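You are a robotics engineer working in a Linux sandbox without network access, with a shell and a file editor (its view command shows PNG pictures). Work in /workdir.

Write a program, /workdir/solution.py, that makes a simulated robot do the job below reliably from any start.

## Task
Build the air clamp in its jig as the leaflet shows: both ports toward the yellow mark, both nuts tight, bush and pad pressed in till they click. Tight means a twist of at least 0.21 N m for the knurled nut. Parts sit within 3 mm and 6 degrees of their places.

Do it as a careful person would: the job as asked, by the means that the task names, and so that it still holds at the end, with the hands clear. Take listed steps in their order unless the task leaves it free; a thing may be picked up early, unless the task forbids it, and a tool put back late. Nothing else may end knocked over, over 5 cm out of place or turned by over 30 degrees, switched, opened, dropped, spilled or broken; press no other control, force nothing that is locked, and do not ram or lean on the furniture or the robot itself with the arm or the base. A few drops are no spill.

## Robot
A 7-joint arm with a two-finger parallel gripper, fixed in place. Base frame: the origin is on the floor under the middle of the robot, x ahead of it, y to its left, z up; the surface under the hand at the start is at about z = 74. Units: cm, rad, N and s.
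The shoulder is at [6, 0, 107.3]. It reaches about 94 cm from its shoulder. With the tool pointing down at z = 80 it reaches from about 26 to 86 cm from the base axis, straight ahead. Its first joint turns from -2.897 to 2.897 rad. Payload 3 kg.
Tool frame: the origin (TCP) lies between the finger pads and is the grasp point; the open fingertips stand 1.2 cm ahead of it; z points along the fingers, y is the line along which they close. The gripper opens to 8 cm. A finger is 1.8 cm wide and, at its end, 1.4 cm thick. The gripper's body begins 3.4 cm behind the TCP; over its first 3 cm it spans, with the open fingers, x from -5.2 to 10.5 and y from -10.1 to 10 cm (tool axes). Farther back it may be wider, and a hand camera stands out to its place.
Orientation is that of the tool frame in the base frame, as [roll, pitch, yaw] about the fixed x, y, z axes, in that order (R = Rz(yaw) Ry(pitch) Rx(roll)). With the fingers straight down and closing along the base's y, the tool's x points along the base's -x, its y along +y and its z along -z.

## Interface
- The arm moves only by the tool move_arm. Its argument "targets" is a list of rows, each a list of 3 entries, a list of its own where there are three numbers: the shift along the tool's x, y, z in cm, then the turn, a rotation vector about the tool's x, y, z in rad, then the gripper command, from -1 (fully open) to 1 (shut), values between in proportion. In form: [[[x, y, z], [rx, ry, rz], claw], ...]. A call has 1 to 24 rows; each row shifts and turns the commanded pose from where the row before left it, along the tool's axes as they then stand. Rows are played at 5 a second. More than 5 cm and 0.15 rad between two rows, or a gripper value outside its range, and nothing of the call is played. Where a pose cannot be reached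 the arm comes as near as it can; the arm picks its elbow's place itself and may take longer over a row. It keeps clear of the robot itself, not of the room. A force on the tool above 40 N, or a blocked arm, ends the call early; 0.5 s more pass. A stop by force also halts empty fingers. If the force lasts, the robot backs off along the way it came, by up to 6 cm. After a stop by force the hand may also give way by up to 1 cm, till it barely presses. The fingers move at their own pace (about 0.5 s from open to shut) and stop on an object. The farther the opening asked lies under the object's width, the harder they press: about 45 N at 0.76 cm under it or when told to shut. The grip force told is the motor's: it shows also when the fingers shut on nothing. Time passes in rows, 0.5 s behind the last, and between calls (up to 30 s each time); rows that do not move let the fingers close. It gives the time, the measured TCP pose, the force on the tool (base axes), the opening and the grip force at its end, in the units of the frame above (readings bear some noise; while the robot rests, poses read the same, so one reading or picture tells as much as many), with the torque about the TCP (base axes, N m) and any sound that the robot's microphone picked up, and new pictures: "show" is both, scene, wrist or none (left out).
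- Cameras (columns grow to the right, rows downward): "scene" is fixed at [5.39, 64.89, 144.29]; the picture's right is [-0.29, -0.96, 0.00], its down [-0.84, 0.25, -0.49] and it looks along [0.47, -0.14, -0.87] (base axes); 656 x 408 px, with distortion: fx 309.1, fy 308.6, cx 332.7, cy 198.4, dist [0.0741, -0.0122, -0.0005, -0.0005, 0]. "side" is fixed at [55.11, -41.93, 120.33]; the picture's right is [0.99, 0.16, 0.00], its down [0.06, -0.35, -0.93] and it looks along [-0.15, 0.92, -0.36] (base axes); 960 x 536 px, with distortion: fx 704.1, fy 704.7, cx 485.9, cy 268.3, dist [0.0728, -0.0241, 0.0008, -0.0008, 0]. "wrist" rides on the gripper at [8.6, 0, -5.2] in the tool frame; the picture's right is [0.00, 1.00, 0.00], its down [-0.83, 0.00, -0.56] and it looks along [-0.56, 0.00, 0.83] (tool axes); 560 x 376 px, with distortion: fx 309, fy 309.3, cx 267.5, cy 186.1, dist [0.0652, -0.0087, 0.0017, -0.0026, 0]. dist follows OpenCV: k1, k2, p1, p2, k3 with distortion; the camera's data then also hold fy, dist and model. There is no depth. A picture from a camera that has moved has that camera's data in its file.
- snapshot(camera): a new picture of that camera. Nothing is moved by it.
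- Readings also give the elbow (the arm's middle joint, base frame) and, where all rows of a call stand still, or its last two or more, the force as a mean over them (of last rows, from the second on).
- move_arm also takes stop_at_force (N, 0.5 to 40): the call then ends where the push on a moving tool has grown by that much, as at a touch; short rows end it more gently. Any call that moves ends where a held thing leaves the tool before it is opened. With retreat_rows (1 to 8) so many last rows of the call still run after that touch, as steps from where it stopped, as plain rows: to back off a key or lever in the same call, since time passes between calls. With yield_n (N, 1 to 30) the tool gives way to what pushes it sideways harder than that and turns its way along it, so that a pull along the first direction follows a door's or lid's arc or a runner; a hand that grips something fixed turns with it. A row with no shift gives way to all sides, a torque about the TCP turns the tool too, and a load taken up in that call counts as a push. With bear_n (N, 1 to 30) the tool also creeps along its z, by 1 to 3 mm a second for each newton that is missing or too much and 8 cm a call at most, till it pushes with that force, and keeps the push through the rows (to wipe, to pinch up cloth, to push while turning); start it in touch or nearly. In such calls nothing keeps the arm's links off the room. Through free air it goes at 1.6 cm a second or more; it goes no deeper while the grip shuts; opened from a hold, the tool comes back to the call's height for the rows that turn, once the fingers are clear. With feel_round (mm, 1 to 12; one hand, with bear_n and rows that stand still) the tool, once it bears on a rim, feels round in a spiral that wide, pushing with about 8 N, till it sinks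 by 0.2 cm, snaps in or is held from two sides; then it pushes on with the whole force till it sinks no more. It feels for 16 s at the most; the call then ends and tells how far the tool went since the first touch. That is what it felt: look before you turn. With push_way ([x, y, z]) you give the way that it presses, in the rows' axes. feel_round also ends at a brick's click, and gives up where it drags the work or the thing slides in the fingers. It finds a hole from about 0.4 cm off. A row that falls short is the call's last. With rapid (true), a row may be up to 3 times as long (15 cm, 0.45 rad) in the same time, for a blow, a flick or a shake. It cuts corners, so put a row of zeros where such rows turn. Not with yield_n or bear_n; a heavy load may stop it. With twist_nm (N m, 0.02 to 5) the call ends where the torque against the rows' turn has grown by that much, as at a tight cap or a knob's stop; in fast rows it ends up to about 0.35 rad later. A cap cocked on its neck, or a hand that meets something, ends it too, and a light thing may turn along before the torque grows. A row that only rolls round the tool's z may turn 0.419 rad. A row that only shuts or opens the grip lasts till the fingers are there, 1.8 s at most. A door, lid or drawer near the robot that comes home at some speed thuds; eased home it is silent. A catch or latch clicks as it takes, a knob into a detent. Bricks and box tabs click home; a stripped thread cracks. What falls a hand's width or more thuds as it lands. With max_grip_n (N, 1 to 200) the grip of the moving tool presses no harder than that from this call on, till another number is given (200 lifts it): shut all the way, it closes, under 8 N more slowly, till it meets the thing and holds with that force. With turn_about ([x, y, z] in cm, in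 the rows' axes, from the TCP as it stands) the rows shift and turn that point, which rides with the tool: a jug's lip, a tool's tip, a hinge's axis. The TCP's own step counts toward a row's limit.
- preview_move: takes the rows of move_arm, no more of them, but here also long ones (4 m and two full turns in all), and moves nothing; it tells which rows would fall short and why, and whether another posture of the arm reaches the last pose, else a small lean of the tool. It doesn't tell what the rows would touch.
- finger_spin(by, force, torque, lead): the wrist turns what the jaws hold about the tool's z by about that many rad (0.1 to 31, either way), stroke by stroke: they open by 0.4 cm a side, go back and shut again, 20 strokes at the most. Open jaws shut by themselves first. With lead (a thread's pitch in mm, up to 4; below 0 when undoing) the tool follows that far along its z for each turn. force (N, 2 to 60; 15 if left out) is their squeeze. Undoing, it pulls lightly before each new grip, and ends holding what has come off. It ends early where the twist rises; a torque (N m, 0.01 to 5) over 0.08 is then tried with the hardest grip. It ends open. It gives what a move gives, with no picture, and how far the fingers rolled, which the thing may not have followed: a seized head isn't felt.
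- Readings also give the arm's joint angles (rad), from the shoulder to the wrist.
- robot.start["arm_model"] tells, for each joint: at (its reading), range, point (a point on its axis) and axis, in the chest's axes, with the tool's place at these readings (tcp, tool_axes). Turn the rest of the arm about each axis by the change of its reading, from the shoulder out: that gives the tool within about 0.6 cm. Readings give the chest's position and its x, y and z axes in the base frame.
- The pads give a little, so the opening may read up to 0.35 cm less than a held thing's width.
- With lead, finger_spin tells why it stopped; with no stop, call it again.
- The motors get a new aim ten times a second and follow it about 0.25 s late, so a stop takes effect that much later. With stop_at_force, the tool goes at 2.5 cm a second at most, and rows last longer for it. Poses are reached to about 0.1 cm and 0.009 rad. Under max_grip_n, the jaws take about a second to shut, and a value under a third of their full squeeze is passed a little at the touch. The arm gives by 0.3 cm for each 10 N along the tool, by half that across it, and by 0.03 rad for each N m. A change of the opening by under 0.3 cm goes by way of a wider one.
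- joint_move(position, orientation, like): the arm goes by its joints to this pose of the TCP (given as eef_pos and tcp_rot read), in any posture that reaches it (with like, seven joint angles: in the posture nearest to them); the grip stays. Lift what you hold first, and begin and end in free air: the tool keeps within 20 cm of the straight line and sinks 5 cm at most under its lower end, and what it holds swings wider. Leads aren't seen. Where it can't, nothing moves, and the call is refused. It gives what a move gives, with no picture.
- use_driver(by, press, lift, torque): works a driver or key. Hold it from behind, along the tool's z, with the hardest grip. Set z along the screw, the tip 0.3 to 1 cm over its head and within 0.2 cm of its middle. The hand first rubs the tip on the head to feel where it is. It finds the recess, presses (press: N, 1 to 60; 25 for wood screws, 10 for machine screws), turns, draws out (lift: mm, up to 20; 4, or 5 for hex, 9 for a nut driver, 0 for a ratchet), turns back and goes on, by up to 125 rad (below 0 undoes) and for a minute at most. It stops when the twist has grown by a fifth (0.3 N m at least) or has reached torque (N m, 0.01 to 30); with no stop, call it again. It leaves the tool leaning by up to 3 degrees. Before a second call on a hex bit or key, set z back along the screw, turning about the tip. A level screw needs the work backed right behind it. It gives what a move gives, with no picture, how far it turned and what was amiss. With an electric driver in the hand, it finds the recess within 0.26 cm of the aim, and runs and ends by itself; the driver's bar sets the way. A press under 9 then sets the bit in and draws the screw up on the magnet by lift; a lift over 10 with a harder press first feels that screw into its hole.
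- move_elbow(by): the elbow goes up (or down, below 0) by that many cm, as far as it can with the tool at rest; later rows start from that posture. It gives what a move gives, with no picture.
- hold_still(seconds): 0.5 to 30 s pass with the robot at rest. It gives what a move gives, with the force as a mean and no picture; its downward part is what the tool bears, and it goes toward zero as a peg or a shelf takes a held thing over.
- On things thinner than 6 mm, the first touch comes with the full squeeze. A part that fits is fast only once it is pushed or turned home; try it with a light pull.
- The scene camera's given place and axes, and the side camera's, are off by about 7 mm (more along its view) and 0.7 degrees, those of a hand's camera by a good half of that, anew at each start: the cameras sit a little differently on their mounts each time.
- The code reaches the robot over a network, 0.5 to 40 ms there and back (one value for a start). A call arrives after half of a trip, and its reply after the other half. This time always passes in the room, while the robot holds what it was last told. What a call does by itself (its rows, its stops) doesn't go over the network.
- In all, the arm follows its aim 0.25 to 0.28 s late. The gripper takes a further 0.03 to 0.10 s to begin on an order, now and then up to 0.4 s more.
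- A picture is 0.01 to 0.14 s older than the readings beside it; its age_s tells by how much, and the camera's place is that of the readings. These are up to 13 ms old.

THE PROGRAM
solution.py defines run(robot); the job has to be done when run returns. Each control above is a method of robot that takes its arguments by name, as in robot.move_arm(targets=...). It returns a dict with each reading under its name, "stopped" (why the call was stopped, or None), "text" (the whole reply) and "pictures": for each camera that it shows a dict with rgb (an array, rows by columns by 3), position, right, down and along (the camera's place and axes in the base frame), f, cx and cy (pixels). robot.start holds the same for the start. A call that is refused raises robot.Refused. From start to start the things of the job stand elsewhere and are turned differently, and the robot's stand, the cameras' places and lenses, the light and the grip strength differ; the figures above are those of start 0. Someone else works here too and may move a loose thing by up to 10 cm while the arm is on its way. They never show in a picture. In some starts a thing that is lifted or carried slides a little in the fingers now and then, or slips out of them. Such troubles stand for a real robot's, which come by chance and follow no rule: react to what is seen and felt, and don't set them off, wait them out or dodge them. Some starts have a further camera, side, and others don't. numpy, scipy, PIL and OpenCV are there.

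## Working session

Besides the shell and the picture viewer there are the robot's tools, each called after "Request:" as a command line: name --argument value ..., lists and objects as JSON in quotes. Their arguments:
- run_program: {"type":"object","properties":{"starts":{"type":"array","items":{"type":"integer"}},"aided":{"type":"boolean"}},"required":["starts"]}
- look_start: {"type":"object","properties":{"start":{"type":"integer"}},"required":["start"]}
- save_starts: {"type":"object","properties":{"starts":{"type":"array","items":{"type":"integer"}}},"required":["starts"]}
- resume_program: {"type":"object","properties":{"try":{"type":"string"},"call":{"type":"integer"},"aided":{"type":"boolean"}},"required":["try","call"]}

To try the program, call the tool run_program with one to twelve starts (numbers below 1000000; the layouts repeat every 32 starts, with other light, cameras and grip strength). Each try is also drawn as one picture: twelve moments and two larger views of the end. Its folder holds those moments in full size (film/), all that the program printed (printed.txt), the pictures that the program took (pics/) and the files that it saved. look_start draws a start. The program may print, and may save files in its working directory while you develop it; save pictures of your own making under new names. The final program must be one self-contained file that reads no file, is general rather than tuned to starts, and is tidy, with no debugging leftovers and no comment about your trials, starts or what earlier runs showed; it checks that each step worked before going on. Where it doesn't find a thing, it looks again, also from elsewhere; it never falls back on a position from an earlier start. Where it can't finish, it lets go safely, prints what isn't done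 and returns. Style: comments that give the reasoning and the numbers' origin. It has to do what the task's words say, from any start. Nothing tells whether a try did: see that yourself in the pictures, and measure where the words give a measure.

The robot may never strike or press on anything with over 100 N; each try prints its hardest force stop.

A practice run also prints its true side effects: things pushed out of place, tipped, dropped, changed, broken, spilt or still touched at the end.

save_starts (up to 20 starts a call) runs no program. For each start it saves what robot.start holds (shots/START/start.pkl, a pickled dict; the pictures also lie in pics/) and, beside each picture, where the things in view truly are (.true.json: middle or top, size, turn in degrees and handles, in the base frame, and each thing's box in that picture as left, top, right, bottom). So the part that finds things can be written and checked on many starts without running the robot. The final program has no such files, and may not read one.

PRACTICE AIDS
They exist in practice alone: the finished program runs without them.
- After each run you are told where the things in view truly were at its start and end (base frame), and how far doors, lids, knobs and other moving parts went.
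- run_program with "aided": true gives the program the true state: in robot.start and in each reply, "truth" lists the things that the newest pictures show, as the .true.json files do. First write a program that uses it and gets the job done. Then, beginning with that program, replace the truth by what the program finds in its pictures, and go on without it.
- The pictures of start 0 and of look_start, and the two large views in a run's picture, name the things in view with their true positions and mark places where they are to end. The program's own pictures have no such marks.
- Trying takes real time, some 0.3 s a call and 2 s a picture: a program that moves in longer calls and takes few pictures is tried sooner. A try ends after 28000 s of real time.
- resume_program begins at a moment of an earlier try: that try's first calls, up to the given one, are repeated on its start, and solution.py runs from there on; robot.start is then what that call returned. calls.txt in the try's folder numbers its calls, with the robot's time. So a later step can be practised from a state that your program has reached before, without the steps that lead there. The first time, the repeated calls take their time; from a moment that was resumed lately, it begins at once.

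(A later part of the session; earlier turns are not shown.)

```bash
cd /workdir && ls && cat mk.sh && wc -l src/*.py && cat src/a_geometry.py
```

```text
mk.sh
pics
runs
shots
solution.py
src
start0
tmp
#!/bin/sh
cd /workdir && cat src/a_*.py src/b_*.py src/c_*.py src/d_*.py src/e_*.py src/f_*.py $(ls src/g_*.py 2>/dev/null) > tmp/final.py && cat tmp/final.py src/z_dev.py > solution.py && python3 -c "import solution" && python3 -m pyflakes tmp/final.py 2>/dev/null; true
  285 src/a_geometry.py
  399 src/b_vision.py
  119 src/c_arm.py
  121 src/d_room.py
   88 src/e_plan.py
  251 src/f_job.py
   69 src/z_dev.py
 1332 total
"""Builds the air clamp in its jig, in the leaflet's order.

Everything is located with the wrist camera, by fitting the parts' outlines to its pictures. The
camera's mounting error is first calibrated on the jig. Each part is looked at before it is
gripped, measured again in the fingers, lowered by feel and checked once it is let go.
Units: cm, rad, N. Part sizes were measured in calibrated close-ups of the parts.
"""
from functools import cached_property

import cv2
import numpy as np
from scipy.spatial.transform import Rotation

UP = np.array([0.0, 0.0, 1.0])
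BENCH_Z = 74.0                               # given; refined by the calibration
SHOULDER = np.array([6.0, 0.0, 107.3])       # given
TIP, PAD_HALF, PALM = 1.2, 0.9, 3.4          # given: fingertips ahead, half a finger, body behind


class Trouble(Exception):
    """A step did not work out."""


# ------------------------------------------------------------------------------------ geometry

def rotation(vector):
    return Rotation.from_rotvec(vector).as_matrix()


def turn_z(angle):
    c, s = np.cos(angle), np.sin(angle)
    return np.array([[c, -s, 0.0], [s, c, 0.0], [0.0, 0.0, 1.0]])


def wrap(angle):
    return (angle + np.pi) % (2 * np.pi) - np.pi


def polar(angle, radius=1.0):
    return np.array([radius * np.cos(angle), radius * np.sin(angle), 0.0])


def bearing(point):
    """Direction of a point as seen from the shoulder."""
    return np.arctan2(point[1] - SHOULDER[1], point[0] - SHOULDER[0])


def apart(a, b):
    """Horizontal distance."""
    return float(np.hypot(a[0] - b[0], a[1] - b[1]))


class Pose:
    """A rigid transform: place p and axes R (as columns)."""

    def __init__(self, p=(0.0, 0.0, 0.0), R=np.eye(3)):
        self.p, self.R = np.array(p, float), np.array(R, float)

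    def __matmul__(self, other):
        return Pose(self.apply(other.p), self.R @ other.R)

    def inverse(self):
        return Pose(-self.p @ self.R, self.R.T)

    def apply(self, points):
        return np.asarray(points, float) @ self.R.T + self.p

    def local(self, points):
        return (np.asarray(points, float) - self.p) @ self.R

    def shifted(self, by):
        return Pose(self.p + by, self.R)

    def nudged(self, twist):
        """Shifted by twist[:3] and turned about its own origin by twist[3:], in the outer axes."""
        return Pose(self.p + twist[:3], rotation(twist[3:]) @ self.R)

    @property
    def yaw(self):
        return np.arctan2(self.R[1, 0], self.R[0, 0])

    @property
    def tilt(self):
        return np.arccos(np.clip(self.R[2, 2], -1.0, 1.0))


def standing(x, y, z, yaw=0.0):
    return Pose((x, y, z), turn_z(yaw))


def tool_axes(heading, lean=0.0):
    """Fingers down with the camera looking toward `heading`; `lean` tips them that way too."""
    return turn_z(heading) @ rotation([0.0, -lean, 0.0]) @ np.diag([-1.0, 1.0, -1.0])


def heading_of(R):
    return np.arctan2(-R[0, 1], R[1, 1])


# -------------------------------------------------------------------------------------- shapes

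class Shape:
    """A rigid thing made of upright tubes and boxes, with the edges that a picture shows of it.

    tubes: (x, y, bore radius, radius, z0, z1, chamfer); boxes: (x0, x1, y0, y1, z0, z1).
    dark_boxes show their outline only; of blank_boxes no edge is used. marks are further lines.
    """

    def __init__(self, tubes=(), boxes=(), dark_boxes=(), blank_boxes=(), bores=(), marks=(),
                 spacing=0.25):
        self.tubes = np.array(tubes, float).reshape(-1, 7)
        self.boxes = np.array([*boxes, *dark_boxes, *blank_boxes], float).reshape(-1, 6)
        self.spacing = spacing
        curves = [self._line(a, b) for a, b in marks]
        curves += [self._circle(*bore) for bore in bores]
        self._rims = [(*self._circle(x, y, z, r), facing, end, chamfer)
                      for x, y, bore, radius, z0, z1, chamfer in self.tubes
                      for z, end in ((z0, -1), (z1, 1)) for r, facing in ((radius, 1), (bore, -1)) if r]
        for box in boxes:
            curves += [self._line(a, b) for a, b, _, _ in self._box_edges(box)]
        self._fixed = curves
        self._dark = [(self._line(a, b), a, n, m)
                      for box in dark_boxes for a, b, n, m in self._box_edges(box)]
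        corners = [(x + s * r, y + s * r, z) for x, y, _, r, z0, z1, _ in self.tubes
                   for s, z in ((-1, z0), (1, z1))]
        corners += [tuple(box[k::2]) for box in self.boxes for k in (0, 1)]
        corners += [end for mark in marks for end in mark]
        self.low, self.high = np.min(corners, axis=0), np.max(corners, axis=0)
        self.middle = (self.low + self.high) / 2
        self.reach = np.linalg.norm(self.high - self.low) / 2

    def _line(self, a, b):
        a, b = np.array(a, float), np.array(b, float)
        length = np.linalg.norm(b - a)
        count = max(2, int(length / (1.6 * self.spacing)))
        share = (np.arange(count)[:, None] + 1.0) / (count + 1)
        return a + share * (b - a), np.tile((b - a) / length, (count, 1))

    def _circle(self, x, y, z, radius):
        count = int(np.clip(2 * np.pi * radius / self.spacing, 14, 44))
        a = np.linspace(0, 2 * np.pi, count, endpoint=False)
        return (np.c_[x + radius * np.cos(a), y + radius * np.sin(a), np.full(count, z)],
                np.c_[-np.sin(a), np.cos(a), np.zeros(count)])

    @staticmethod
    def _box_edges(box):
        """Each edge of some length, with the normals of the two faces that meet in it."""
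        span, axes = np.reshape(box, (3, 2)).astype(float), np.eye(3)
        for k in range(3):
            if span[k, 1] - span[k, 0] < 0.95:
                continue
            i, j = (k + 1) % 3, (k + 2) % 3
            for u in (0, 1):
                for v in (0, 1):
                    base = axes[i] * span[i, u] + axes[j] * span[j, v]
                    yield (base + axes[k] * span[k, 0], base + axes[k] * span[k, 1],
                           axes[i] * (2 * u - 1), axes[j] * (2 * v - 1))

    def edges(self, eye):
        """Points and tangents of the edges that `eye` sees, all in the shape's own axes."""
        curves = list(self._fixed)
        curves += [line for line, a, n, m in self._dark if ((eye - a) @ n) * ((eye - a) @ m) < 0]
        for corner, tangents, facing, end, chamfer in self._rims:
            # A chamfered rim has two edges. It shows at the one that is its outline, else between them.
            wall = facing * np.cross(tangents, UP)
            to_wall, to_end = ((eye - corner) * wall).sum(1), (eye - corner)[:, 2] * end
            to_chamfer = to_wall + to_end
            share = np.where(to_chamfer * to_end < 0, 1.0, np.where(to_chamfer * to_wall < 0, 0.0, 0.5))[:, None]
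            shown = (to_wall > 0) | (to_end > 0)
            curves.append(((corner - chamfer * (share * wall + (1 - share) * end * UP))[shown], tangents[shown]))
        for x, y, _, radius, z0, z1, chamfer in self.tubes:
            distance = np.hypot(eye[0] - x, eye[1] - y)
            if z1 - z0 > 0.85 and distance > 1.5 * radius:
                toward, off = np.arctan2(eye[1] - y, eye[0] - x), np.arccos(radius / distance)
                for side in (-1, 1):
                    foot = np.array([x, y, 0.0]) + polar(toward + side * off, radius)
                    curves.append(self._line(foot + UP * (z0 + chamfer), foot + UP * (z1 - chamfer)))
        points, tangents = (np.vstack(c) for c in zip(*curves))
        shown = ~self.hides(points, eye, own=True)
        return points[shown], tangents[shown]

    @cached_property
    def spheres(self):
        """The surface as spheres (x, y, z, radius), for keeping the hand clear of it."""
        def spaced(a, b, step=0.6):
            return np.linspace(a, b, int((b - a) / step) + 2)

        found = []
        for x, y, _, radius, z0, z1, _ in self.tubes:
            if radius < 0.7:
                found += [(x, y, z, radius) for z in spaced(z0, z1 - radius / 2, 0.4)]
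            else:
                found += [(x + radius * np.cos(a), y + radius * np.sin(a), z, 0.0)
                          for a in spaced(0, 2 * np.pi, 0.6 / radius)[1:] for z in spaced(z0, z1, 1.0)]
                found.append((x, y, z1, 0.0))
        for x0, x1, y0, y1, z0, z1 in self.boxes:
            found += [(x, y, z1, 0.0) for x in spaced(x0, x1, 0.9) for y in spaced(y0, y1, 0.9)]
        return np.array(found)

    def hides(self, points, eye, own=False):
        """Which points have this shape between them and the eye.

        For its own edges the shape is taken a little thinner, for other things a little thicker,
        so that no edge is looked for right beside the outline of something in front.
        """
        ray = eye - points
        ray = np.where(np.abs(ray) < 1e-9, 1e-9, ray)
        hidden = np.zeros(len(points), bool)
        for x, y, bore, radius, z0, z1, chamfer in self.tubes:
            grow = -(0.02 + chamfer) if own else 0.12
            ends = (np.array([[z0 - min(grow, 0)], [z1 + grow]]) - points[:, 2]) / ray[:, 2]
            t0, t1 = np.clip(ends.min(0), 0, 1), np.clip(ends.max(0), 0, 1)
            start, flat = points[:, :2] - (x, y), ray[:, :2]
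            nearest = np.clip(-(start * flat).sum(1) / (flat * flat).sum(1), t0, t1)
            r = [np.hypot(*(start + t[:, None] * flat).T) for t in (nearest, t0, t1)]
            hit = (t1 > t0) & (r[0] < radius + grow)
            hidden |= hit & (np.maximum(r[1], r[2]) > bore - grow) if bore else hit
        for box in self.boxes:
            grow = -0.02 if own else 0.12
            a, b = (box[0::2] - grow - points) / ray, (box[1::2] + grow - points) / ray
            hidden |= np.maximum(np.minimum(a, b).max(1), 0) < np.minimum(np.maximum(a, b).min(1), 1)
        return hidden


def outline(x0, x1, y0, y1, z):
    corners = [(x0, y0, z), (x1, y0, z), (x1, y1, z), (x0, y1, z)]
    return [(corners[k], corners[k - 1]) for k in range(4)]


def mirrored(x0, x1, *rest):
    return [(x0, x1, *rest), (-x1, -x0, *rest)]


# A part's origin is the middle of its underside. The ports, and the jig's yellow mark, lie at -y.
TIE = 4.4                                    # tie rods either side of the axis
PLATE = 1.0                                  # thickness of the jig's plate
SHAPES = {
    "jig": Shape(
        dark_boxes=mirrored(5.6, 6.6, -1.8, 1.8, PLATE, 1.7) + mirrored(2.8, 5.2, 2.6, 3.6, PLATE, 1.7)
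        + mirrored(2.8, 5.2, -3.6, -2.6, PLATE, 1.7),
        blank_boxes=[(-9.15, 9.15, -5.75, 4.75, 0, PLATE)],
        marks=outline(-3.0, 3.0, -5.73, -4.2, PLATE) + outline(-9.14, 9.14, -5.74, 4.74, PLATE)),
    "rear block": Shape(
        boxes=[(-5.48, 5.48, -2.48, 2.48, 0, 1.97)], blank_boxes=[(-0.7, 0.7, -4.2, -2.5, 0.4, 1.8)],
        tubes=[(0, 0, 0, 1.95, 1.97, 2.5, 0.12), (0, 0, 0, 0.52, 2.5, 3.2, 0.1),
               (TIE, 0, 0, 0.38, 1.97, 13.2, 0.12), (-TIE, 0, 0, 0.38, 1.97, 13.2, 0.12)]),
    "front block": Shape(
        boxes=[(-5.48, 5.48, -2.48, 2.48, 0, 2.58)], blank_boxes=[(-0.7, 0.7, -4.2, -2.5, 0.8, 2.3)],
        bores=[(0, 0, 2.58, 1.01), (TIE, 0, 2.58, 0.56), (-TIE, 0, 2.58, 0.56)]),
    "ring": Shape(tubes=[(0, 0, 0.62, 1.5, 0, 0.8, 0.08)], spacing=0.2),
    "barrel": Shape(tubes=[(0, 0, 2.06, 2.33, 0, 8.0, 0.05)]),
    "piston": Shape(tubes=[(0, 0, 0, 1.95, 0, 1.55, 0.08), (0, 0, 0, 0.58, 1.55, 12.6, 0.16)]),
    "spacer": Shape(tubes=[(0, 0, 0.61, 1.2, 0, 2.0, 0.04)], spacing=0.2),
    "bush": Shape(tubes=[(0, 0, 0, 0.9, 0, 1.4, 0.1), (0, 0, 0.61, 1.32, 1.4, 2.3, 0.08)], spacing=0.2),
    "washer": Shape(tubes=[(0, 0, 0.44, 1.15, 0, 0.4, 0.04)], spacing=0.15),
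    "nut": Shape(tubes=[(0, 0, 0, 0.72, 0, 0.9, 0.1), (0, 0, 0.41, 1.48, 0.9, 1.8, 0.08)], spacing=0.2),
    "pad": Shape(tubes=[(0, 0, 0, 1.3, 0, 2.0, 0.14)], spacing=0.2),
    "holder": Shape(
        dark_boxes=[(-4.18, 4.18, -1.78, 1.78, 0, 0.78)],
        bores=[(2.2, 0, 2.33, 0.38), (-2.2, 0, 2.33, 0.38)]),
}


def finger_boxes(opening):
    """Both fingers in the tool's axes: the given tip, and the thicker shank behind it."""
    w = opening / 2
    boxes = [(-PAD_HALF, PAD_HALF, w, w + 1.45, -0.7, TIP), (-1.05, 1.05, w + 0.1, w + 2.0, -1.6, -0.7),
             (-1.05, 1.05, w + 0.1, w + 2.65, -PALM, -1.6)]
    return boxes + [(x0, x1, -y1, -y0, z0, z1) for x0, x1, y0, y1, z0, z1 in boxes]


class Part:
    """A thing of the job. Its pose is in the base frame, or in the tool's while it is held."""

    def __init__(self, kind, pose):
        self.kind, self.shape, self.pose = kind, SHAPES[kind], pose
        self.held = False
        self.fitted = False                  # built into the clamp

    def world(self, tool):
        return tool @ self.pose if self.held else self.pose

    def spheres(self, pose=None):
        spheres = self.shape.spheres
        return np.c_[(pose or self.pose).apply(spheres[:, :3]), spheres[:, 3]]
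```

```bash
cd /workdir && cat src/b_vision.py
```

```text
# -------------------------------------------------------------------------------------- vision

FAINT_EDGE = 0.035        # contrast per pixel (bench = 1) that stands clear of grain and soft shadows
CLEAR_EDGE = 0.12         # from this contrast on an edge counts in full


class Mount:
    """Where the wrist camera sits on the tool; shared by all views, so calibrating updates them."""

    def __init__(self, reading):
        picture = reading["pictures"]["wrist"]
        axes = np.c_[picture["right"], picture["down"], picture["along"]]
        camera = Pose(picture["position"], Rotation.from_matrix(axes).as_matrix())
        self.pose = tool_pose(reading).inverse() @ camera


def tool_pose(reading):
    return Pose(reading["eef_pos"], Rotation.from_euler("xyz", reading["tcp_rot"]).as_matrix())


class View:
    """One wrist picture with the tool's pose at that moment."""

    def __init__(self, reading, mount, held=None):
        picture = reading["pictures"]["wrist"]
        self.mount, self.tool = mount, tool_pose(reading)
        self.carried = [Part(held.kind, held.world(self.tool))] if held else []
        self.fingers = Shape(blank_boxes=finger_boxes(reading["opening"]))
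        self.focal = np.array([picture["f"], picture["fy"]])
        self.centre = np.array([picture["cx"], picture["cy"]])
        self.distortion = picture["dist"]
        image = cv2.GaussianBlur(picture["rgb"].astype(np.float32), (0, 0), 0.6)
        # Most of the brighter pixels show the grey bench: they set white balance and exposure.
        sample = image[::4, ::4].reshape(-1, 3)
        level = sample.sum(1)
        bench = np.median(sample[level >= np.percentile(level, 55)], axis=0)
        self.image = image / bench.astype(np.float32)
        self.size = np.array(image.shape[1::-1])
        # The colour structure tensor: squared contrast per pixel across any direction.
        gx, gy = (cv2.Sobel(self.image, -1, *order) / 8 for order in ((1, 0), (0, 1)))
        self.tensor = np.dstack([(gx * gx).sum(2), (gx * gy).sum(2), (gy * gy).sum(2)])

    @property
    def camera(self):
        return self.tool @ self.mount.pose

    def project(self, points):
        """Pixels of base-frame points; what lies behind or far beside the camera goes off-picture."""
        q = self.camera.local(points)
        depth = np.maximum(q[..., 2], 1e-3)
        x, y = np.clip(q[..., 0] / depth, -1.6, 1.6), np.clip(q[..., 1] / depth, -1.6, 1.6)
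        k1, k2, p1, p2, _ = self.distortion
        r2 = x * x + y * y
        radial = 1 + k1 * r2 + k2 * r2 * r2
        bent = np.stack([x * radial + 2 * p1 * x * y + p2 * (r2 + 2 * x * x),
                         y * radial + 2 * p2 * x * y + p1 * (r2 + 2 * y * y)], -1)
        return bent * self.focal + self.centre

    def onto(self, pixels, z):
        """Where the rays through these pixels meet the level plane at height z."""
        camera = self.camera
        ideal = cv2.undistortPoints(((pixels - self.centre) / self.focal)[:, None], np.eye(3),
                                    np.array(self.distortion))[:, 0]
        rays = np.c_[ideal, np.ones(len(ideal))] @ camera.R.T
        return camera.p + rays * ((z - camera.p[2]) / np.minimum(rays[:, 2], -0.05))[:, None]

    @cached_property
    def edge_pixels(self):
        """The picture's edges: pixels, directions along them and weights."""
        xx, xy, yy = np.moveaxis(self.tensor, -1, 0)
        angle = 0.5 * np.arctan2(2 * xy, xx - yy)
        contrast = np.sqrt((xx + yy + np.hypot(xx - yy, 2 * xy)) / 2)
        dx, dy = ((1000 * contrast * f(angle)).astype(np.int16) for f in (np.cos, np.sin))
        v, u = np.nonzero(cv2.Canny(dx, dy, 1000 * FAINT_EDGE, 1500 * FAINT_EDGE, L2gradient=True))
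        along = np.c_[-np.sin(angle[v, u]), np.cos(angle[v, u])]
        return np.c_[u, v].astype(float), along, np.minimum(contrast[v, u] / CLEAR_EDGE, 1.0)

    def edges_on(self, z):
        """The edges as if they lay at height z: places, unit normals and weighted lengths."""
        pixels, along, weight = self.edge_pixels
        places = self.onto(pixels, z)[:, :2]
        steps = self.onto(pixels + along, z)[:, :2] - places
        length = np.linalg.norm(steps, axis=1)
        near = length < 0.35                         # farther off, a pixel is too coarse to tell
        return places[near], (steps[:, ::-1] * (-1, 1) / length[:, None])[near], (weight * length)[near]

    def patches(self, colour, z, gap):
        """Middle, length, width and direction of each patch of a colour, laid at height z."""
        kernel = cv2.getStructuringElement(cv2.MORPH_ELLIPSE, (gap, gap))
        mask = cv2.morphologyEx(colours(self.image)[colour].astype(np.uint8), cv2.MORPH_CLOSE, kernel)
        for contour in cv2.findContours(mask, cv2.RETR_EXTERNAL, cv2.CHAIN_APPROX_NONE)[0]:
            if len(contour) > 12:
                outline = self.onto(contour[:, 0].astype(float), z)[:, :2].astype(np.float32)
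                middle, (a, b), angle = cv2.minAreaRect(outline)
                yield np.array(middle), max(a, b), min(a, b), np.radians(angle) + (a < b) * np.pi / 2

    def best_shift(self, pixels, normals, reach):
        """The shift, of up to `reach` pixels, that puts most of an outline on edges."""
        steps = np.arange(-reach, reach + 1)
        shifts = np.stack(np.meshgrid(steps, steps), -1).reshape(-1, 2)
        at = np.clip(np.rint(pixels).astype(int) + shifts[:, None], 0, self.size - 1)
        nx, ny = normals.T
        across = (self.tensor[at[..., 1], at[..., 0]] * np.c_[nx * nx, 2 * nx * ny, ny * ny]).sum(2)
        merit = np.tanh(np.sqrt(np.abs(across)) / CLEAR_EDGE).mean(1)
        return shifts[np.argmax(merit - 0.04 * (shifts ** 2).sum(1) / reach ** 2)]

    def inside(self, pixels, margin=4):
        return ((pixels > margin) & (pixels < self.size - 1 - margin)).all(-1)

    def screens(self, part, others):
        """What may hide the part: the others, and whatever else the hand held at the time."""
        return [other for other in others if other is not part and not other.held] + self.carried * (not part.held)

    def clear(self, points, others=()):
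        """Which points are in the picture and hidden neither by the fingers nor by other parts."""
        eye = self.camera.p
        shown = self.inside(self.project(points))
        if not shown.any():
            return shown
        shown &= ~self.fingers.hides(self.tool.local(points), self.tool.local(eye))
        rays = points - eye
        rays /= np.linalg.norm(rays, axis=1)[:, None]
        for other in others:
            pose = other.world(self.tool)
            middle = pose.apply(other.shape.middle) - eye
            if (middle @ middle - (rays @ middle) ** 2).min() < (other.shape.reach + 0.3) ** 2:
                shown &= ~other.shape.hides(pose.local(points), pose.local(eye))
        return shown

    def sample(self, pixels, mode=cv2.INTER_LINEAR):
        grid = np.asarray(pixels, np.float32).reshape(len(pixels), -1, 2)
        values = cv2.remap(self.image, grid[..., 0], grid[..., 1], mode, borderMode=cv2.BORDER_REPLICATE)
        return values.reshape(*np.shape(pixels)[:-1], 3)

    def edge_offsets(self, pixels, normals, radius):
        """Distance along each normal to the likeliest edge within `radius` pixels, and its contrast."""
        step = 0.5
        t = np.arange(-radius - 1.0, radius + 1.01, step)
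        line = pixels[:, None] + t[None, :, None] * normals[:, None]
        profile = self.sample(line, cv2.INTER_CUBIC)
        slope, t = np.linalg.norm(profile[:, 2:] - profile[:, :-2], axis=2), t[1:-1]
        peak = (slope[:, 1:-1] >= slope[:, :-2]) & (slope[:, 1:-1] > slope[:, 2:])
        merit = np.sqrt(slope[:, 1:-1]) * peak * np.exp(-0.8 * (t[1:-1] / radius) ** 2)
        rows, k = np.arange(len(pixels)), merit.argmax(1) + 1
        a, b, c = slope[rows, k - 1], slope[rows, k], slope[rows, k + 1]
        offset = t[k] + step * np.clip(0.5 * (a - c) / (a - 2 * b + c - 1e-9), -1, 1)
        return offset, b * peak[rows, k - 1]


ON_BENCH = (1.0, 1.0, 0, 0, 0, 0.2)          # how free a fit is in x, y, z and the turns about them


class Match:
    """A part's visible edge points in one view, and how far the picture's edges lie from them."""

    def __init__(self, part, view, others, radius, search=0):
        pose, camera = part.world(view.tool), view.camera
        points, tangents = part.shape.edges(pose.local(camera.p))
        points, tangents = pose.apply(points), tangents @ pose.R.T
        shown = view.clear(points, view.screens(part, others))
        self.share = shown.mean() if len(shown) else 0.0
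        self.count = int(shown.sum())
        self.points = points[shown]
        if not self.count:
            return
        self.pixels = view.project(self.points)
        along = view.project(self.points + 0.01 * tangents[shown]) - self.pixels
        normals = along[:, ::-1] * (-1, 1) / (np.linalg.norm(along, axis=1)[:, None] + 1e-12)
        shift = view.best_shift(self.pixels, normals, search) if search else np.zeros(2)
        self.offset, contrast = view.edge_offsets(self.pixels + shift, normals, radius)
        self.offset += normals @ shift
        self.found = contrast > FAINT_EDGE
        self.weight = self.found * np.minimum(contrast / CLEAR_EDGE, 1.0)
        # Pixels moved along the normal for each cm that a point moves in the base frame.
        q = camera.local(self.points)
        flat = normals * view.focal / q[:, 2:]
        self.gradient = np.c_[flat, -(flat * q[:, :2]).sum(1) / q[:, 2]] @ camera.R.T

    def jacobian(self, frame, origin):
        """Pixels per unit of a twist about `origin`, given in the axes `frame`."""
        return np.c_[self.gradient @ frame, np.cross(self.points - origin, self.gradient) @ frame]


def fit(parts, views, others=(), freedom=ON_BENCH, search=6, radii=(3, 3, 2, 1.5, 1.5), mount_freedom=None):
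    """Moves the parts until their outlines lie on the pictures' edges (robust Gauss-Newton).

    `freedom` is the spread expected about the first guess; 0 holds that coordinate. In the first
    round each outline is sought as a whole within `search` pixels, so that it cannot settle on a
    neighbouring edge. With `mount_freedom` the camera's mount is fitted along with the parts.
    """
    spread = np.concatenate([freedom] * len(parts) + [mount_freedom or (0,) * 6]).astype(float)
    free, moved = np.flatnonzero(spread), np.zeros(len(spread))
    for radius in radii:
        blocks, offsets, weights = [], [], []
        for k, part in enumerate(parts):
            for view in views:
                match = Match(part, view, others, radius, search)
                if match.count < 6:
                    continue
                block = np.zeros((match.count, len(spread)))
                pose = part.world(view.tool)         # it moves along its own axes; held, about the TCP
                block[:, 6 * k:6 * k + 6] = match.jacobian(pose.R, view.tool.p if part.held else pose.p)
                block[:, -6:] = -match.jacobian(view.tool.R, view.camera.p)
                blocks.append(block[:, free])
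                offsets.append(match.offset)
                weights.append(match.weight)
        if not blocks:
            return
        J, offset, weight = np.vstack(blocks), np.concatenate(offsets), np.concatenate(weights)
        # Neighbouring edge points share their errors, so each counts as if it were 1.5 px unsure.
        prior, step = (1.5 / spread[free]) ** 2, np.zeros(len(free))
        for scale in (radius + 2 * search, radius + search / 2, radius / 2, radius / 3, radius / 3):
            w = weight / (1 + ((offset - J @ step) / scale) ** 2) ** 2
            step = np.linalg.solve(J.T @ (J * w[:, None]) + np.diag(prior),
                                   J.T @ (w * offset) - prior * moved[free])
        twists = np.zeros(len(spread))
        twists[free] = step
        moved, search = moved + twists, 0
        for k, part in enumerate(parts):
            twist = (twists[6 * k:6 * k + 6].reshape(2, 3) @ part.pose.R.T).ravel()
            part.pose = Pose().nudged(twist) @ part.pose if part.held else part.pose.nudged(twist)
        views[0].mount.pose = views[0].mount.pose.nudged(twists[-6:])


def support(part, views, others=()):
    """Share of the part's visible outline that the pictures bear out, and how much of it is in view."""
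    hits = count = seen = 0
    for view in views:
        match = Match(part, view, others, 2.0)
        if match.count:
            hits += (match.found & (np.abs(match.offset) < 1.0)).sum()
            count += match.count
            seen = max(seen, match.share)
    return hits / max(count, 1), seen


class Plan:
    """A square grid on the bench."""

    def __init__(self, middle, half, cell):
        self.cell, self.corner, self.size = cell, np.array(middle[:2], float) - half, int(2 * half / cell)
        self.xy = self.corner + cell * np.stack(np.meshgrid(*[np.arange(self.size)] * 2), -1)

    def cells(self, points):
        """Rows and columns of the points; those outside go to the border."""
        index = np.clip(np.rint((points[..., :2] - self.corner) / self.cell), 0, self.size - 1).astype(int)
        return index[..., 1], index[..., 0]

    def at(self, z, stride=1):
        xy = self.xy[::stride, ::stride]
        return np.dstack([xy, np.full(xy.shape[:2], z)])


def colours(image):
    """Masks of the job's colours in a white-balanced picture, by ratios that shading leaves alone."""
    r, g, b = np.moveaxis(image + 0.02, -1, 0)
    return {
        "blue": (b > 1.45 * r) & (b > 1.08 * g),
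        "red": (r > 2.1 * g) & (g < 1.45 * b),
        "orange": (r > 1.45 * g) & (g > 1.45 * b),
        "yellow": (r < 1.45 * g) & (r > 0.95 * g) & (g > 1.28 * b),
        "black": np.maximum(np.maximum(r, g), b) < 0.36,
    }


def find_jig(view, bench_z):
    """The jig, if this view shows it: a yellow strip of the mark's size with the fences beside it."""
    best, best_score = None, 0.5
    for middle, length, width, angle in view.patches("yellow", bench_z + PLATE, 5):
        if not (4.5 < length < 7.5 and 0.9 < width < 2.6):
            continue
        for yaw in (angle + side + off for side in (0, np.pi) for off in (-0.07, 0, 0.07)):
            jig = Part("jig", standing(*(middle + polar(yaw + np.pi / 2, 4.96)[:2]), bench_z, yaw))
            fit([jig], [view], freedom=(1, 1, 0.7, 0, 0, 0.2), radii=(4, 4, 3, 2, 1.5))
            score, seen = support(jig, [view])
            if score > best_score and seen > 0.6:
                best, best_score = jig, score
    return best


def rim_candidates(kind, views, plan, bench_z, count):
    """Places where the views agree on circles like this part's level rims (a Hough vote)."""
    _, _, bore, radius, _, top, chamfer = SHAPES[kind].tubes[0 if kind == "piston" else -1]
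    rims = [radius - chamfer / 2] + [bore + chamfer / 2] * bool(bore)
    votes, cover = np.zeros((plan.size, plan.size), np.float32), 0.7
    for view in views:
        places, normals, lengths = view.edges_on(bench_z + top)
        for r in rims:
            for side in (-1, 1):
                np.add.at(votes, plan.cells(places + side * r * normals), lengths / r)
        cover = cover + view.inside(view.project(plan.at(bench_z + top, 8)), 0).astype(np.float32)
    votes[[0, -1]] = votes[:, [0, -1]] = 0
    score = cv2.GaussianBlur(votes, (0, 0), 0.16 / plan.cell) / cv2.resize(cover, votes.shape)
    peaks = np.argwhere((score > 0) & (score == cv2.dilate(score, np.ones((9, 9), np.uint8))))
    for v, u in peaks[np.argsort(-score[peaks[:, 0], peaks[:, 1]])[:count]]:
        yield Part(kind, standing(*plan.xy[v, u], bench_z))


def patch_candidates(kind, views, bench_z):
    """Patches of the colour and about the size of a block or of the washers' holder."""
    x0, x1, y0, y1, _, top = SHAPES[kind].boxes[0]
    tried = []
    for view in views:
        for gap in (3, 11):                          # the wider one bridges a tie rod in front
            for middle, length, width, angle in view.patches(TINT[kind], bench_z + top, gap):
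                sized = -0.9 < length - (x1 - x0) < 2.5 and -0.9 < width - (y1 - y0) < 2.5
                if sized and all(apart(middle, other) > 0.5 for other in tried):
                    tried.append(middle)
                    yield Part(kind, standing(*middle, bench_z, angle))


TINT = {"rear block": "blue", "front block": "blue", "holder": "black", "ring": "orange", "pad": "red",
        "nut": "yellow", "bush": "yellow", "spacer": None, "barrel": None, "piston": None}


def top_colours(part, views, others=()):
    """White-balanced colours of the part's top face, from all views that show it."""
    if len(part.shape.boxes):
        x0, x1, y0, y1, _, z = part.shape.boxes[0]
        spots = np.array([(x * x1, y * y1, z) for x in (-0.85, -0.55, 0.55, 0.85) for y in (-0.75, 0.75)])
    else:
        _, _, bore, radius, _, z, _ = part.shape.tubes[0 if part.kind == "piston" else -1]
        spots = np.array([polar(a, (max(bore, 0.5) + radius) / 2) + UP * z for a in np.arange(12) * np.pi / 6])
    found = [np.zeros((0, 3))]
    for view in views:
        points = part.world(view.tool).apply(spots)
        shown = view.clear(points, view.screens(part, others))
        if shown.any():
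            found.append(view.sample(view.project(points[shown])))
    return np.vstack(found)


def tinted(part, views, others=()):
    """Whether the part has its kind's colour; glare may whiten metal in some of the views."""
    spots = top_colours(part, views, others)
    if not len(spots):
        return False
    shares = {name: mask.mean() for name, mask in colours(spots).items()}
    if TINT[part.kind]:
        return shares[TINT[part.kind]] > 0.3
    return sum(shares.values()) < 0.25


def port_evidence(block, views, others=()):
    """Above 0 if the port's blue collar shows at the block's -y, below 0 if it shows opposite."""
    middle = block.shape.boxes[0, 5] / 2 + 0.1
    collar = np.array([[(0.55 * np.cos(a), y, middle + 0.55 * np.sin(a)) for y in np.linspace(3.85, 4.3, 5)]
                       for a in np.linspace(0.6, np.pi - 0.6, 7)])
    evidence = 0.0
    for side in (-1, 1):
        levels = []
        for view in views:
            pose, eye = block.world(view.tool), view.camera.p
            points = pose.apply(collar * (1, side, 1))
            # Where the block lies before or behind the spot, its own blue would be taken for a collar.
            beyond = pose.local(points[:, 0] + 0.2 * (points[:, 0] - eye))
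            body = Shape(blank_boxes=block.shape.boxes[:1] + (-0.2, 0.2) * 3)
            shown = view.clear(points[:, 2], view.screens(block, others))
            shown &= ~body.hides(beyond, pose.local(eye))
            if shown.sum() > 2:
                r, _, b = np.moveaxis(view.sample(view.project(points[shown])), -1, 0)
                levels.append(((b - r) / (b + r + 0.1)).max(1).mean())
        evidence -= side * (np.median(levels) - 0.06 if levels else 0.0)
    return evidence


def find_parts(kinds, views, plan, bench_z, known, least=0.55):
    """One part for each entry of `kinds`, as far as the views show them; best borne out first."""
    scored = []
    for kind in set(kinds):
        if len(SHAPES[kind].boxes):
            candidates = patch_candidates(kind, views, bench_z)
        else:
            candidates = rim_candidates(kind, views, plan, bench_z, 8)
        for part in candidates:
            near = [view for view in views if view.inside(view.project(part.pose.p), -20)]
            if any(overlap(part, other) for other in known) or not tinted(part, near, known):
                continue
            fit([part], near, known, search=8 if len(part.shape.boxes) else 0)
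            score, seen = support(part, near, known)
            if score > least and seen > 0.6 and tinted(part, near, known):
                scored.append((score, part))
    found, wanted = [], list(kinds)
    for _, part in sorted(scored, key=lambda entry: -entry[0]):
        if part.kind in wanted and not any(overlap(part, other) for other in [*known, *found]):
            wanted.remove(part.kind)
            found.append(part)
            if part.kind.endswith("block") and port_evidence(part, views, [*known, *found]) < 0:
                part.pose = part.pose @ standing(0, 0, 0, np.pi)
    return found


def overlap(a, b):
    """Whether either part's middle lies within the other's footprint."""
    def within(part, point):
        return (np.abs(part.pose.local(point) - part.shape.middle) < (part.shape.high - part.shape.low) / 2)[:2].all()
    return not (a.held or b.held) and (within(a, b.pose.p) or within(b, a.pose.p))
```

```bash
cd /workdir && cat src/c_arm.py src/d_room.py
```

```text
# ----------------------------------------------------------------------------------------- arm

HEADING_RANGE = (-1.55, 3.3)    # heading less bearing that keeps joint 7 well within its range
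SETTLE = 3                      # resting rows: the arm lags 0.3 s and a picture is 0.14 s old


def wrist_point(tool):
    """Where joints 5 and 6 meet: 20.7 behind the TCP and 8.8 toward the robot (from arm_model)."""
    z = tool.R[:, 2]
    outward = np.cross(polar(bearing(tool.p) + np.pi / 2), z)
    return tool.p - 20.7 * z + 8.8 * outward / np.linalg.norm(outward)


def stretch(tool):
    """Shoulder to wrist; 71.9 with the arm straight (from arm_model)."""
    return float(np.linalg.norm(wrist_point(tool) - SHOULDER))


def twist_of(tool):
    """The heading relative to the bearing, on the branch that joint 7 allows."""
    middle = sum(HEADING_RANGE) / 2
    return middle + wrap(heading_of(tool.R) - bearing(tool.p) - middle)


class Arm:
    """Moves the tool to poses in the base frame. `aim` is the commanded pose, `tool` the measured."""

    def __init__(self, robot):
        self.robot, self.reading = robot, robot.start
        self.mount = Mount(robot.start)
        self.aim, self.claw = self.tool, -1.0

    @property
    def tool(self):
        return tool_pose(self.reading)

    @property
    def opening(self):
        return self.reading["opening"]

    def take(self, reading, keeps_aim=False):
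        self.reading = reading
        if reading["stopped"] or not keeps_aim:
            self.aim = self.tool
        return reading

    def play(self, poses, look=False, rest=0, **options):
        """Runs through the poses, a row each. Returns why it stopped early, or None."""
        poses = list(poses)
        poses += [poses[-1] if poses else self.aim] * max(rest, SETTLE * look)
        while poses:
            rows = []
            for pose in poses[:24]:
                step = self.aim.inverse() @ pose
                rows.append([step.p.tolist(), Rotation.from_matrix(step.R).as_rotvec().tolist(), self.claw])
                self.aim = Pose(pose.p, Rotation.from_matrix(pose.R).as_matrix())
            poses = poses[24:]
            if look and not poses:
                options["show"] = "wrist"
            if self.take(self.robot.move_arm(targets=rows, **options), keeps_aim=True)["stopped"]:
                return self.reading["stopped"]
        return None

    def line(self, goal, step=3.0, start=None):
        """Poses along the straight way to the goal; rows stay within 5 cm and 0.15 rad."""
        start = start or self.aim
        turn = Rotation.from_matrix(goal.R @ start.R.T).as_rotvec()
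        count = int(max(np.linalg.norm(goal.p - start.p) / step, np.linalg.norm(turn) / 0.12)) + 1
        return [start.nudged(np.r_[goal.p - start.p, turn] * k / count) for k in range(1, count + 1)]

    def swing(self, goal, start=None):
        """Poses round the shoulder to the goal, with the hand turning the way joint 7 can."""
        ends = []
        for pose in (start or self.aim, goal):
            lean = Rotation.from_matrix(tool_axes(heading_of(pose.R)).T @ pose.R).as_rotvec()
            ends.append(np.r_[bearing(pose.p), apart(pose.p, SHOULDER), pose.p[2], twist_of(pose), lean])
        a, b = ends
        way = np.hypot(np.linalg.norm(b[1:3] - a[1:3]), (b[0] - a[0]) * max(a[1], b[1]))
        turn = np.hypot(b[0] + b[3] - a[0] - a[3], np.linalg.norm(b[4:] - a[4:]))
        count = int(1.25 * max(way / 4.2, turn / 0.135)) + 1
        poses = []
        for k in range(1, count + 1):
            share = k / count
            s = a + (b - a) * (share - 0.2 * np.sin(2 * np.pi * share) / (2 * np.pi))   # eased ends
            place = SHOULDER * (1, 1, 0) + polar(s[0], s[1]) + UP * s[2]
            poses.append(Pose(place, tool_axes(s[0] + s[3]) @ rotation(s[4:])))
        return poses

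    def view(self, held=None):
        """A picture from where the arm rests, taken with the last move if that asked for one."""
        if "wrist" not in self.reading["pictures"] or self.reading["stopped"]:
            self.play([], look=True)
        return View(self.reading, self.mount, held)

    def set_opening(self, opening):
        """Takes effect with the next rows."""
        self.claw = float(np.clip(1.0 - opening / 4.0, -1.0, 1.0))

    def feel(self, goal, force, speed=2.5, **options):
        """Goes straight to the goal at `speed` cm/s; True if a touch of `force` ended that early."""
        return bool(self.play(self.line(goal, speed / 5), stop_at_force=force, **options))

    def trim(self, miss, within):
        """Friction leaves the arm up to 1 mm off its aim; the aim is set off till `miss()` is small."""
        for _ in range(5):
            if np.linalg.norm(miss()) < within:
                return
            self.play([self.aim.shifted(miss())], rest=2)

    def can_reach(self, poses):
        """Asks the robot whether it can go through these poses from where it is."""
        rows, last = [], self.aim
        for pose in poses:
            step = last.inverse() @ pose
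            rows.append([step.p.tolist(), Rotation.from_matrix(step.R).as_rotvec().tolist(), self.claw])
            last = pose
        return self.robot.preview_move(targets=rows)


# ---------------------------------------------------------------------------------------- room

def find_line(views, origin, outward, bench_z):
    """The nearest long straight edge at bench level, 12 to 60 cm from the origin in about that
    direction. Returns a frame on it (y pointing outward) and the edge's points along it, or None."""
    places, normals, lengths = (np.concatenate(c) for c in zip(*(v.edges_on(bench_z) for v in views)))
    places, bins, best = places - origin[:2], np.arange(12.0, 60.0, 0.2), (0.0, None, None)
    for angle in outward + np.arange(-0.3, 0.3, 0.006):
        normal = polar(angle)[:2]
        aligned = np.abs(normals @ normal) > 0.98
        votes = np.convolve(np.histogram(places[aligned] @ normal, bins, weights=lengths[aligned])[0],
                            (1, 1, 1), "same")
        if votes.max() > best[0]:
            best = votes.max(), angle, bins[np.argmax(votes > 0.6 * votes.max())] + 0.2
    length, angle, distance = best
    if length < 12.0:
        return None
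    frame = standing(*(origin + polar(angle, distance))[:2], bench_z, angle - np.pi / 2)
    local = frame.local(np.c_[places + origin[:2], np.full(len(places), bench_z)])
    on_line = (np.abs(local[:, 1]) < 0.4) & (np.abs(normals @ frame.R[:2, 1]) > 0.98)
    return frame, local[on_line, 0]


def sheet(frame, x0, x1, profile, radius):
    """Spheres covering the surface swept by a profile of (y, z) corners from x0 to x1."""
    section = np.vstack([np.linspace(a, b, int(np.hypot(*np.subtract(a, b)) / 1.5) + 2)
                         for a, b in zip(profile, profile[1:])])
    points = np.array([(x, y, z) for x in np.linspace(x0, x1, int((x1 - x0) / 1.5) + 2) for y, z in section])
    return np.c_[frame.apply(points), np.full(len(points), radius)]


class Room:
    """The bench's borders and what stands on them: the leaflet behind, a cabinet at a side."""
    LEAFLET = (42.0, 19.3, 26.5)             # wide, leaning back, high
    CABINET = (1.7, 25.5)                    # its wall beyond the bench's edge, its top over the bench

    def __init__(self, views, jig):
        self.z, self.borders, obstacles = jig.pose.p[2], [], [np.zeros((0, 4))]
        for quarter in range(4):
            line = find_line(views, jig.pose.p, jig.pose.yaw + quarter * np.pi / 2, self.z)
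            if line is None:
                continue
            frame, along = line
            self.borders.append(frame)
            if quarter == 1:
                obstacles.append(self._leaflet(frame, along))
            elif quarter != 3:
                obstacles += self._cabinet(frame, views)
        self.spheres = np.vstack(obstacles)

    def _leaflet(self, frame, along):
        """Covers every stretch of the leaflet's width that holds about all of the foot line."""
        width, depth, height = self.LEAFLET
        starts = np.arange(-60.0, 20.0, 0.5)
        held = ((along > starts[:, None]) & (along < starts[:, None] + width)).sum(1)
        likely = starts[held >= 0.98 * held.max()]
        return sheet(frame, likely.min(), likely.max() + width, [(0.0, 0.0), (depth, height)], 0.5)

    def _cabinet(self, frame, views):
        """A cabinet shows as blue just beyond the edge; its drawer handles stand 4 cm proud."""
        gap, height = self.CABINET
        along = np.arange(-45.0, 45.0)
        points = frame.apply(np.c_[along, np.full((len(along), 2), (2.5, 0.0))])
        blue = seen = 0
        for view in views:
            shown = view.clear(points)
            blue, seen = blue + shown * colours(view.sample(view.project(points)))["blue"], seen + shown
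        there = along[blue > 0.5 * seen]
        if len(there) < 8:
            return []
        profile = [(gap, 0.0), (gap, height), (gap + 15.0, height)]
        return [sheet(frame, there.min() - 6.0, there.max() + 6.0, profile, 0.7)]

    def inset(self, points):
        """How far inside the nearest border the points lie."""
        return np.min([-border.local(points)[..., 1] for border in self.borders]
                      + [np.full(np.shape(points)[:-1], 99.0)], axis=0)


# The hand in the tool's axes, from the given spans and from side pictures of it.
HAND = np.array([
    (-2.1, 2.1, -10.4, 10.4, -5.0, -PALM), (-2.7, 2.7, -10.4, 10.4, -7.0, -5.0),
    (-3.2, 3.2, -10.4, 10.4, -10.0, -7.0), (-5.2, -2.6, -1.5, 1.5, -7.8, -4.4),          # body, plug
    (7.3, 10.8, -1.3, 1.3, -7.5, -4.2), (3.0, 7.3, -1.3, 1.3, -10.0, -5.5),              # camera, stalk
    (-4.5, 4.5, -4.5, 4.5, -16.0, -10.0), (-3.0, 3.0, -10.0, 11.0, -16.0, -10.0)])       # flange, cable
HAND_CORNERS = np.array([(box[i], box[j], box[k]) for box in HAND for i in (0, 1) for j in (2, 3) for k in (4, 5)])
WRIST_RADIUS = 6.0


def box_gap(boxes, spheres):
    """Least distance between boxes and spheres (x, y, z, radius) in the same axes."""
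    if not len(spheres):
        return np.inf
    boxes = np.asarray(boxes)[:, None]
    out = np.maximum(boxes[..., 0::2] - spheres[:, :3], spheres[:, :3] - boxes[..., 1::2])
    distance = np.linalg.norm(np.maximum(out, 0), axis=2) + np.minimum(out.max(2), 0)
    return float((distance - spheres[:, 3]).min())


def spheres_in(frame, spheres, reach):
    local = np.c_[frame.local(spheres[:, :3]), spheres[:, 3]]
    return local[np.abs(local[:, :3]).max(1) < reach]


def clearance(tool, opening, spheres, bench_z, own=None):
    """Least gap between hand or wrist and the obstacles. `own` is the part between the fingers."""
    every = spheres if own is None else np.vstack([spheres, own])
    wrist = wrist_point(tool)
    forearm = SHOULDER + UP * 15.0 - wrist           # the elbow is never lower than that
    links = np.vstack([np.linspace(tool.apply((0, 0, -20.7)), wrist, 3),
                       wrist + np.outer((5, 10, 15), forearm / np.linalg.norm(forearm))])
    tall = every[every[:, 2] > links[:, 2].min() - WRIST_RADIUS - 3.0]
    # The grips set how low the fingertips go; only what stands higher than they do is in their way.
    tips = tool.apply([(-PAD_HALF, 0, TIP), (PAD_HALF, 0, TIP)])[:, 2].min()
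    return min(box_gap(finger_boxes(opening), spheres_in(tool, spheres[spheres[:, 2] > tips], 10.0)),
               box_gap(HAND, spheres_in(tool, every, 18.0)),
               tool.apply(HAND_CORNERS)[:, 2].min() - bench_z,
               links[:, 2].min() - WRIST_RADIUS - bench_z,
               (np.linalg.norm(tall[:, None, :3] - links, axis=2) - tall[:, 3:]).min(initial=99) - WRIST_RADIUS)
```

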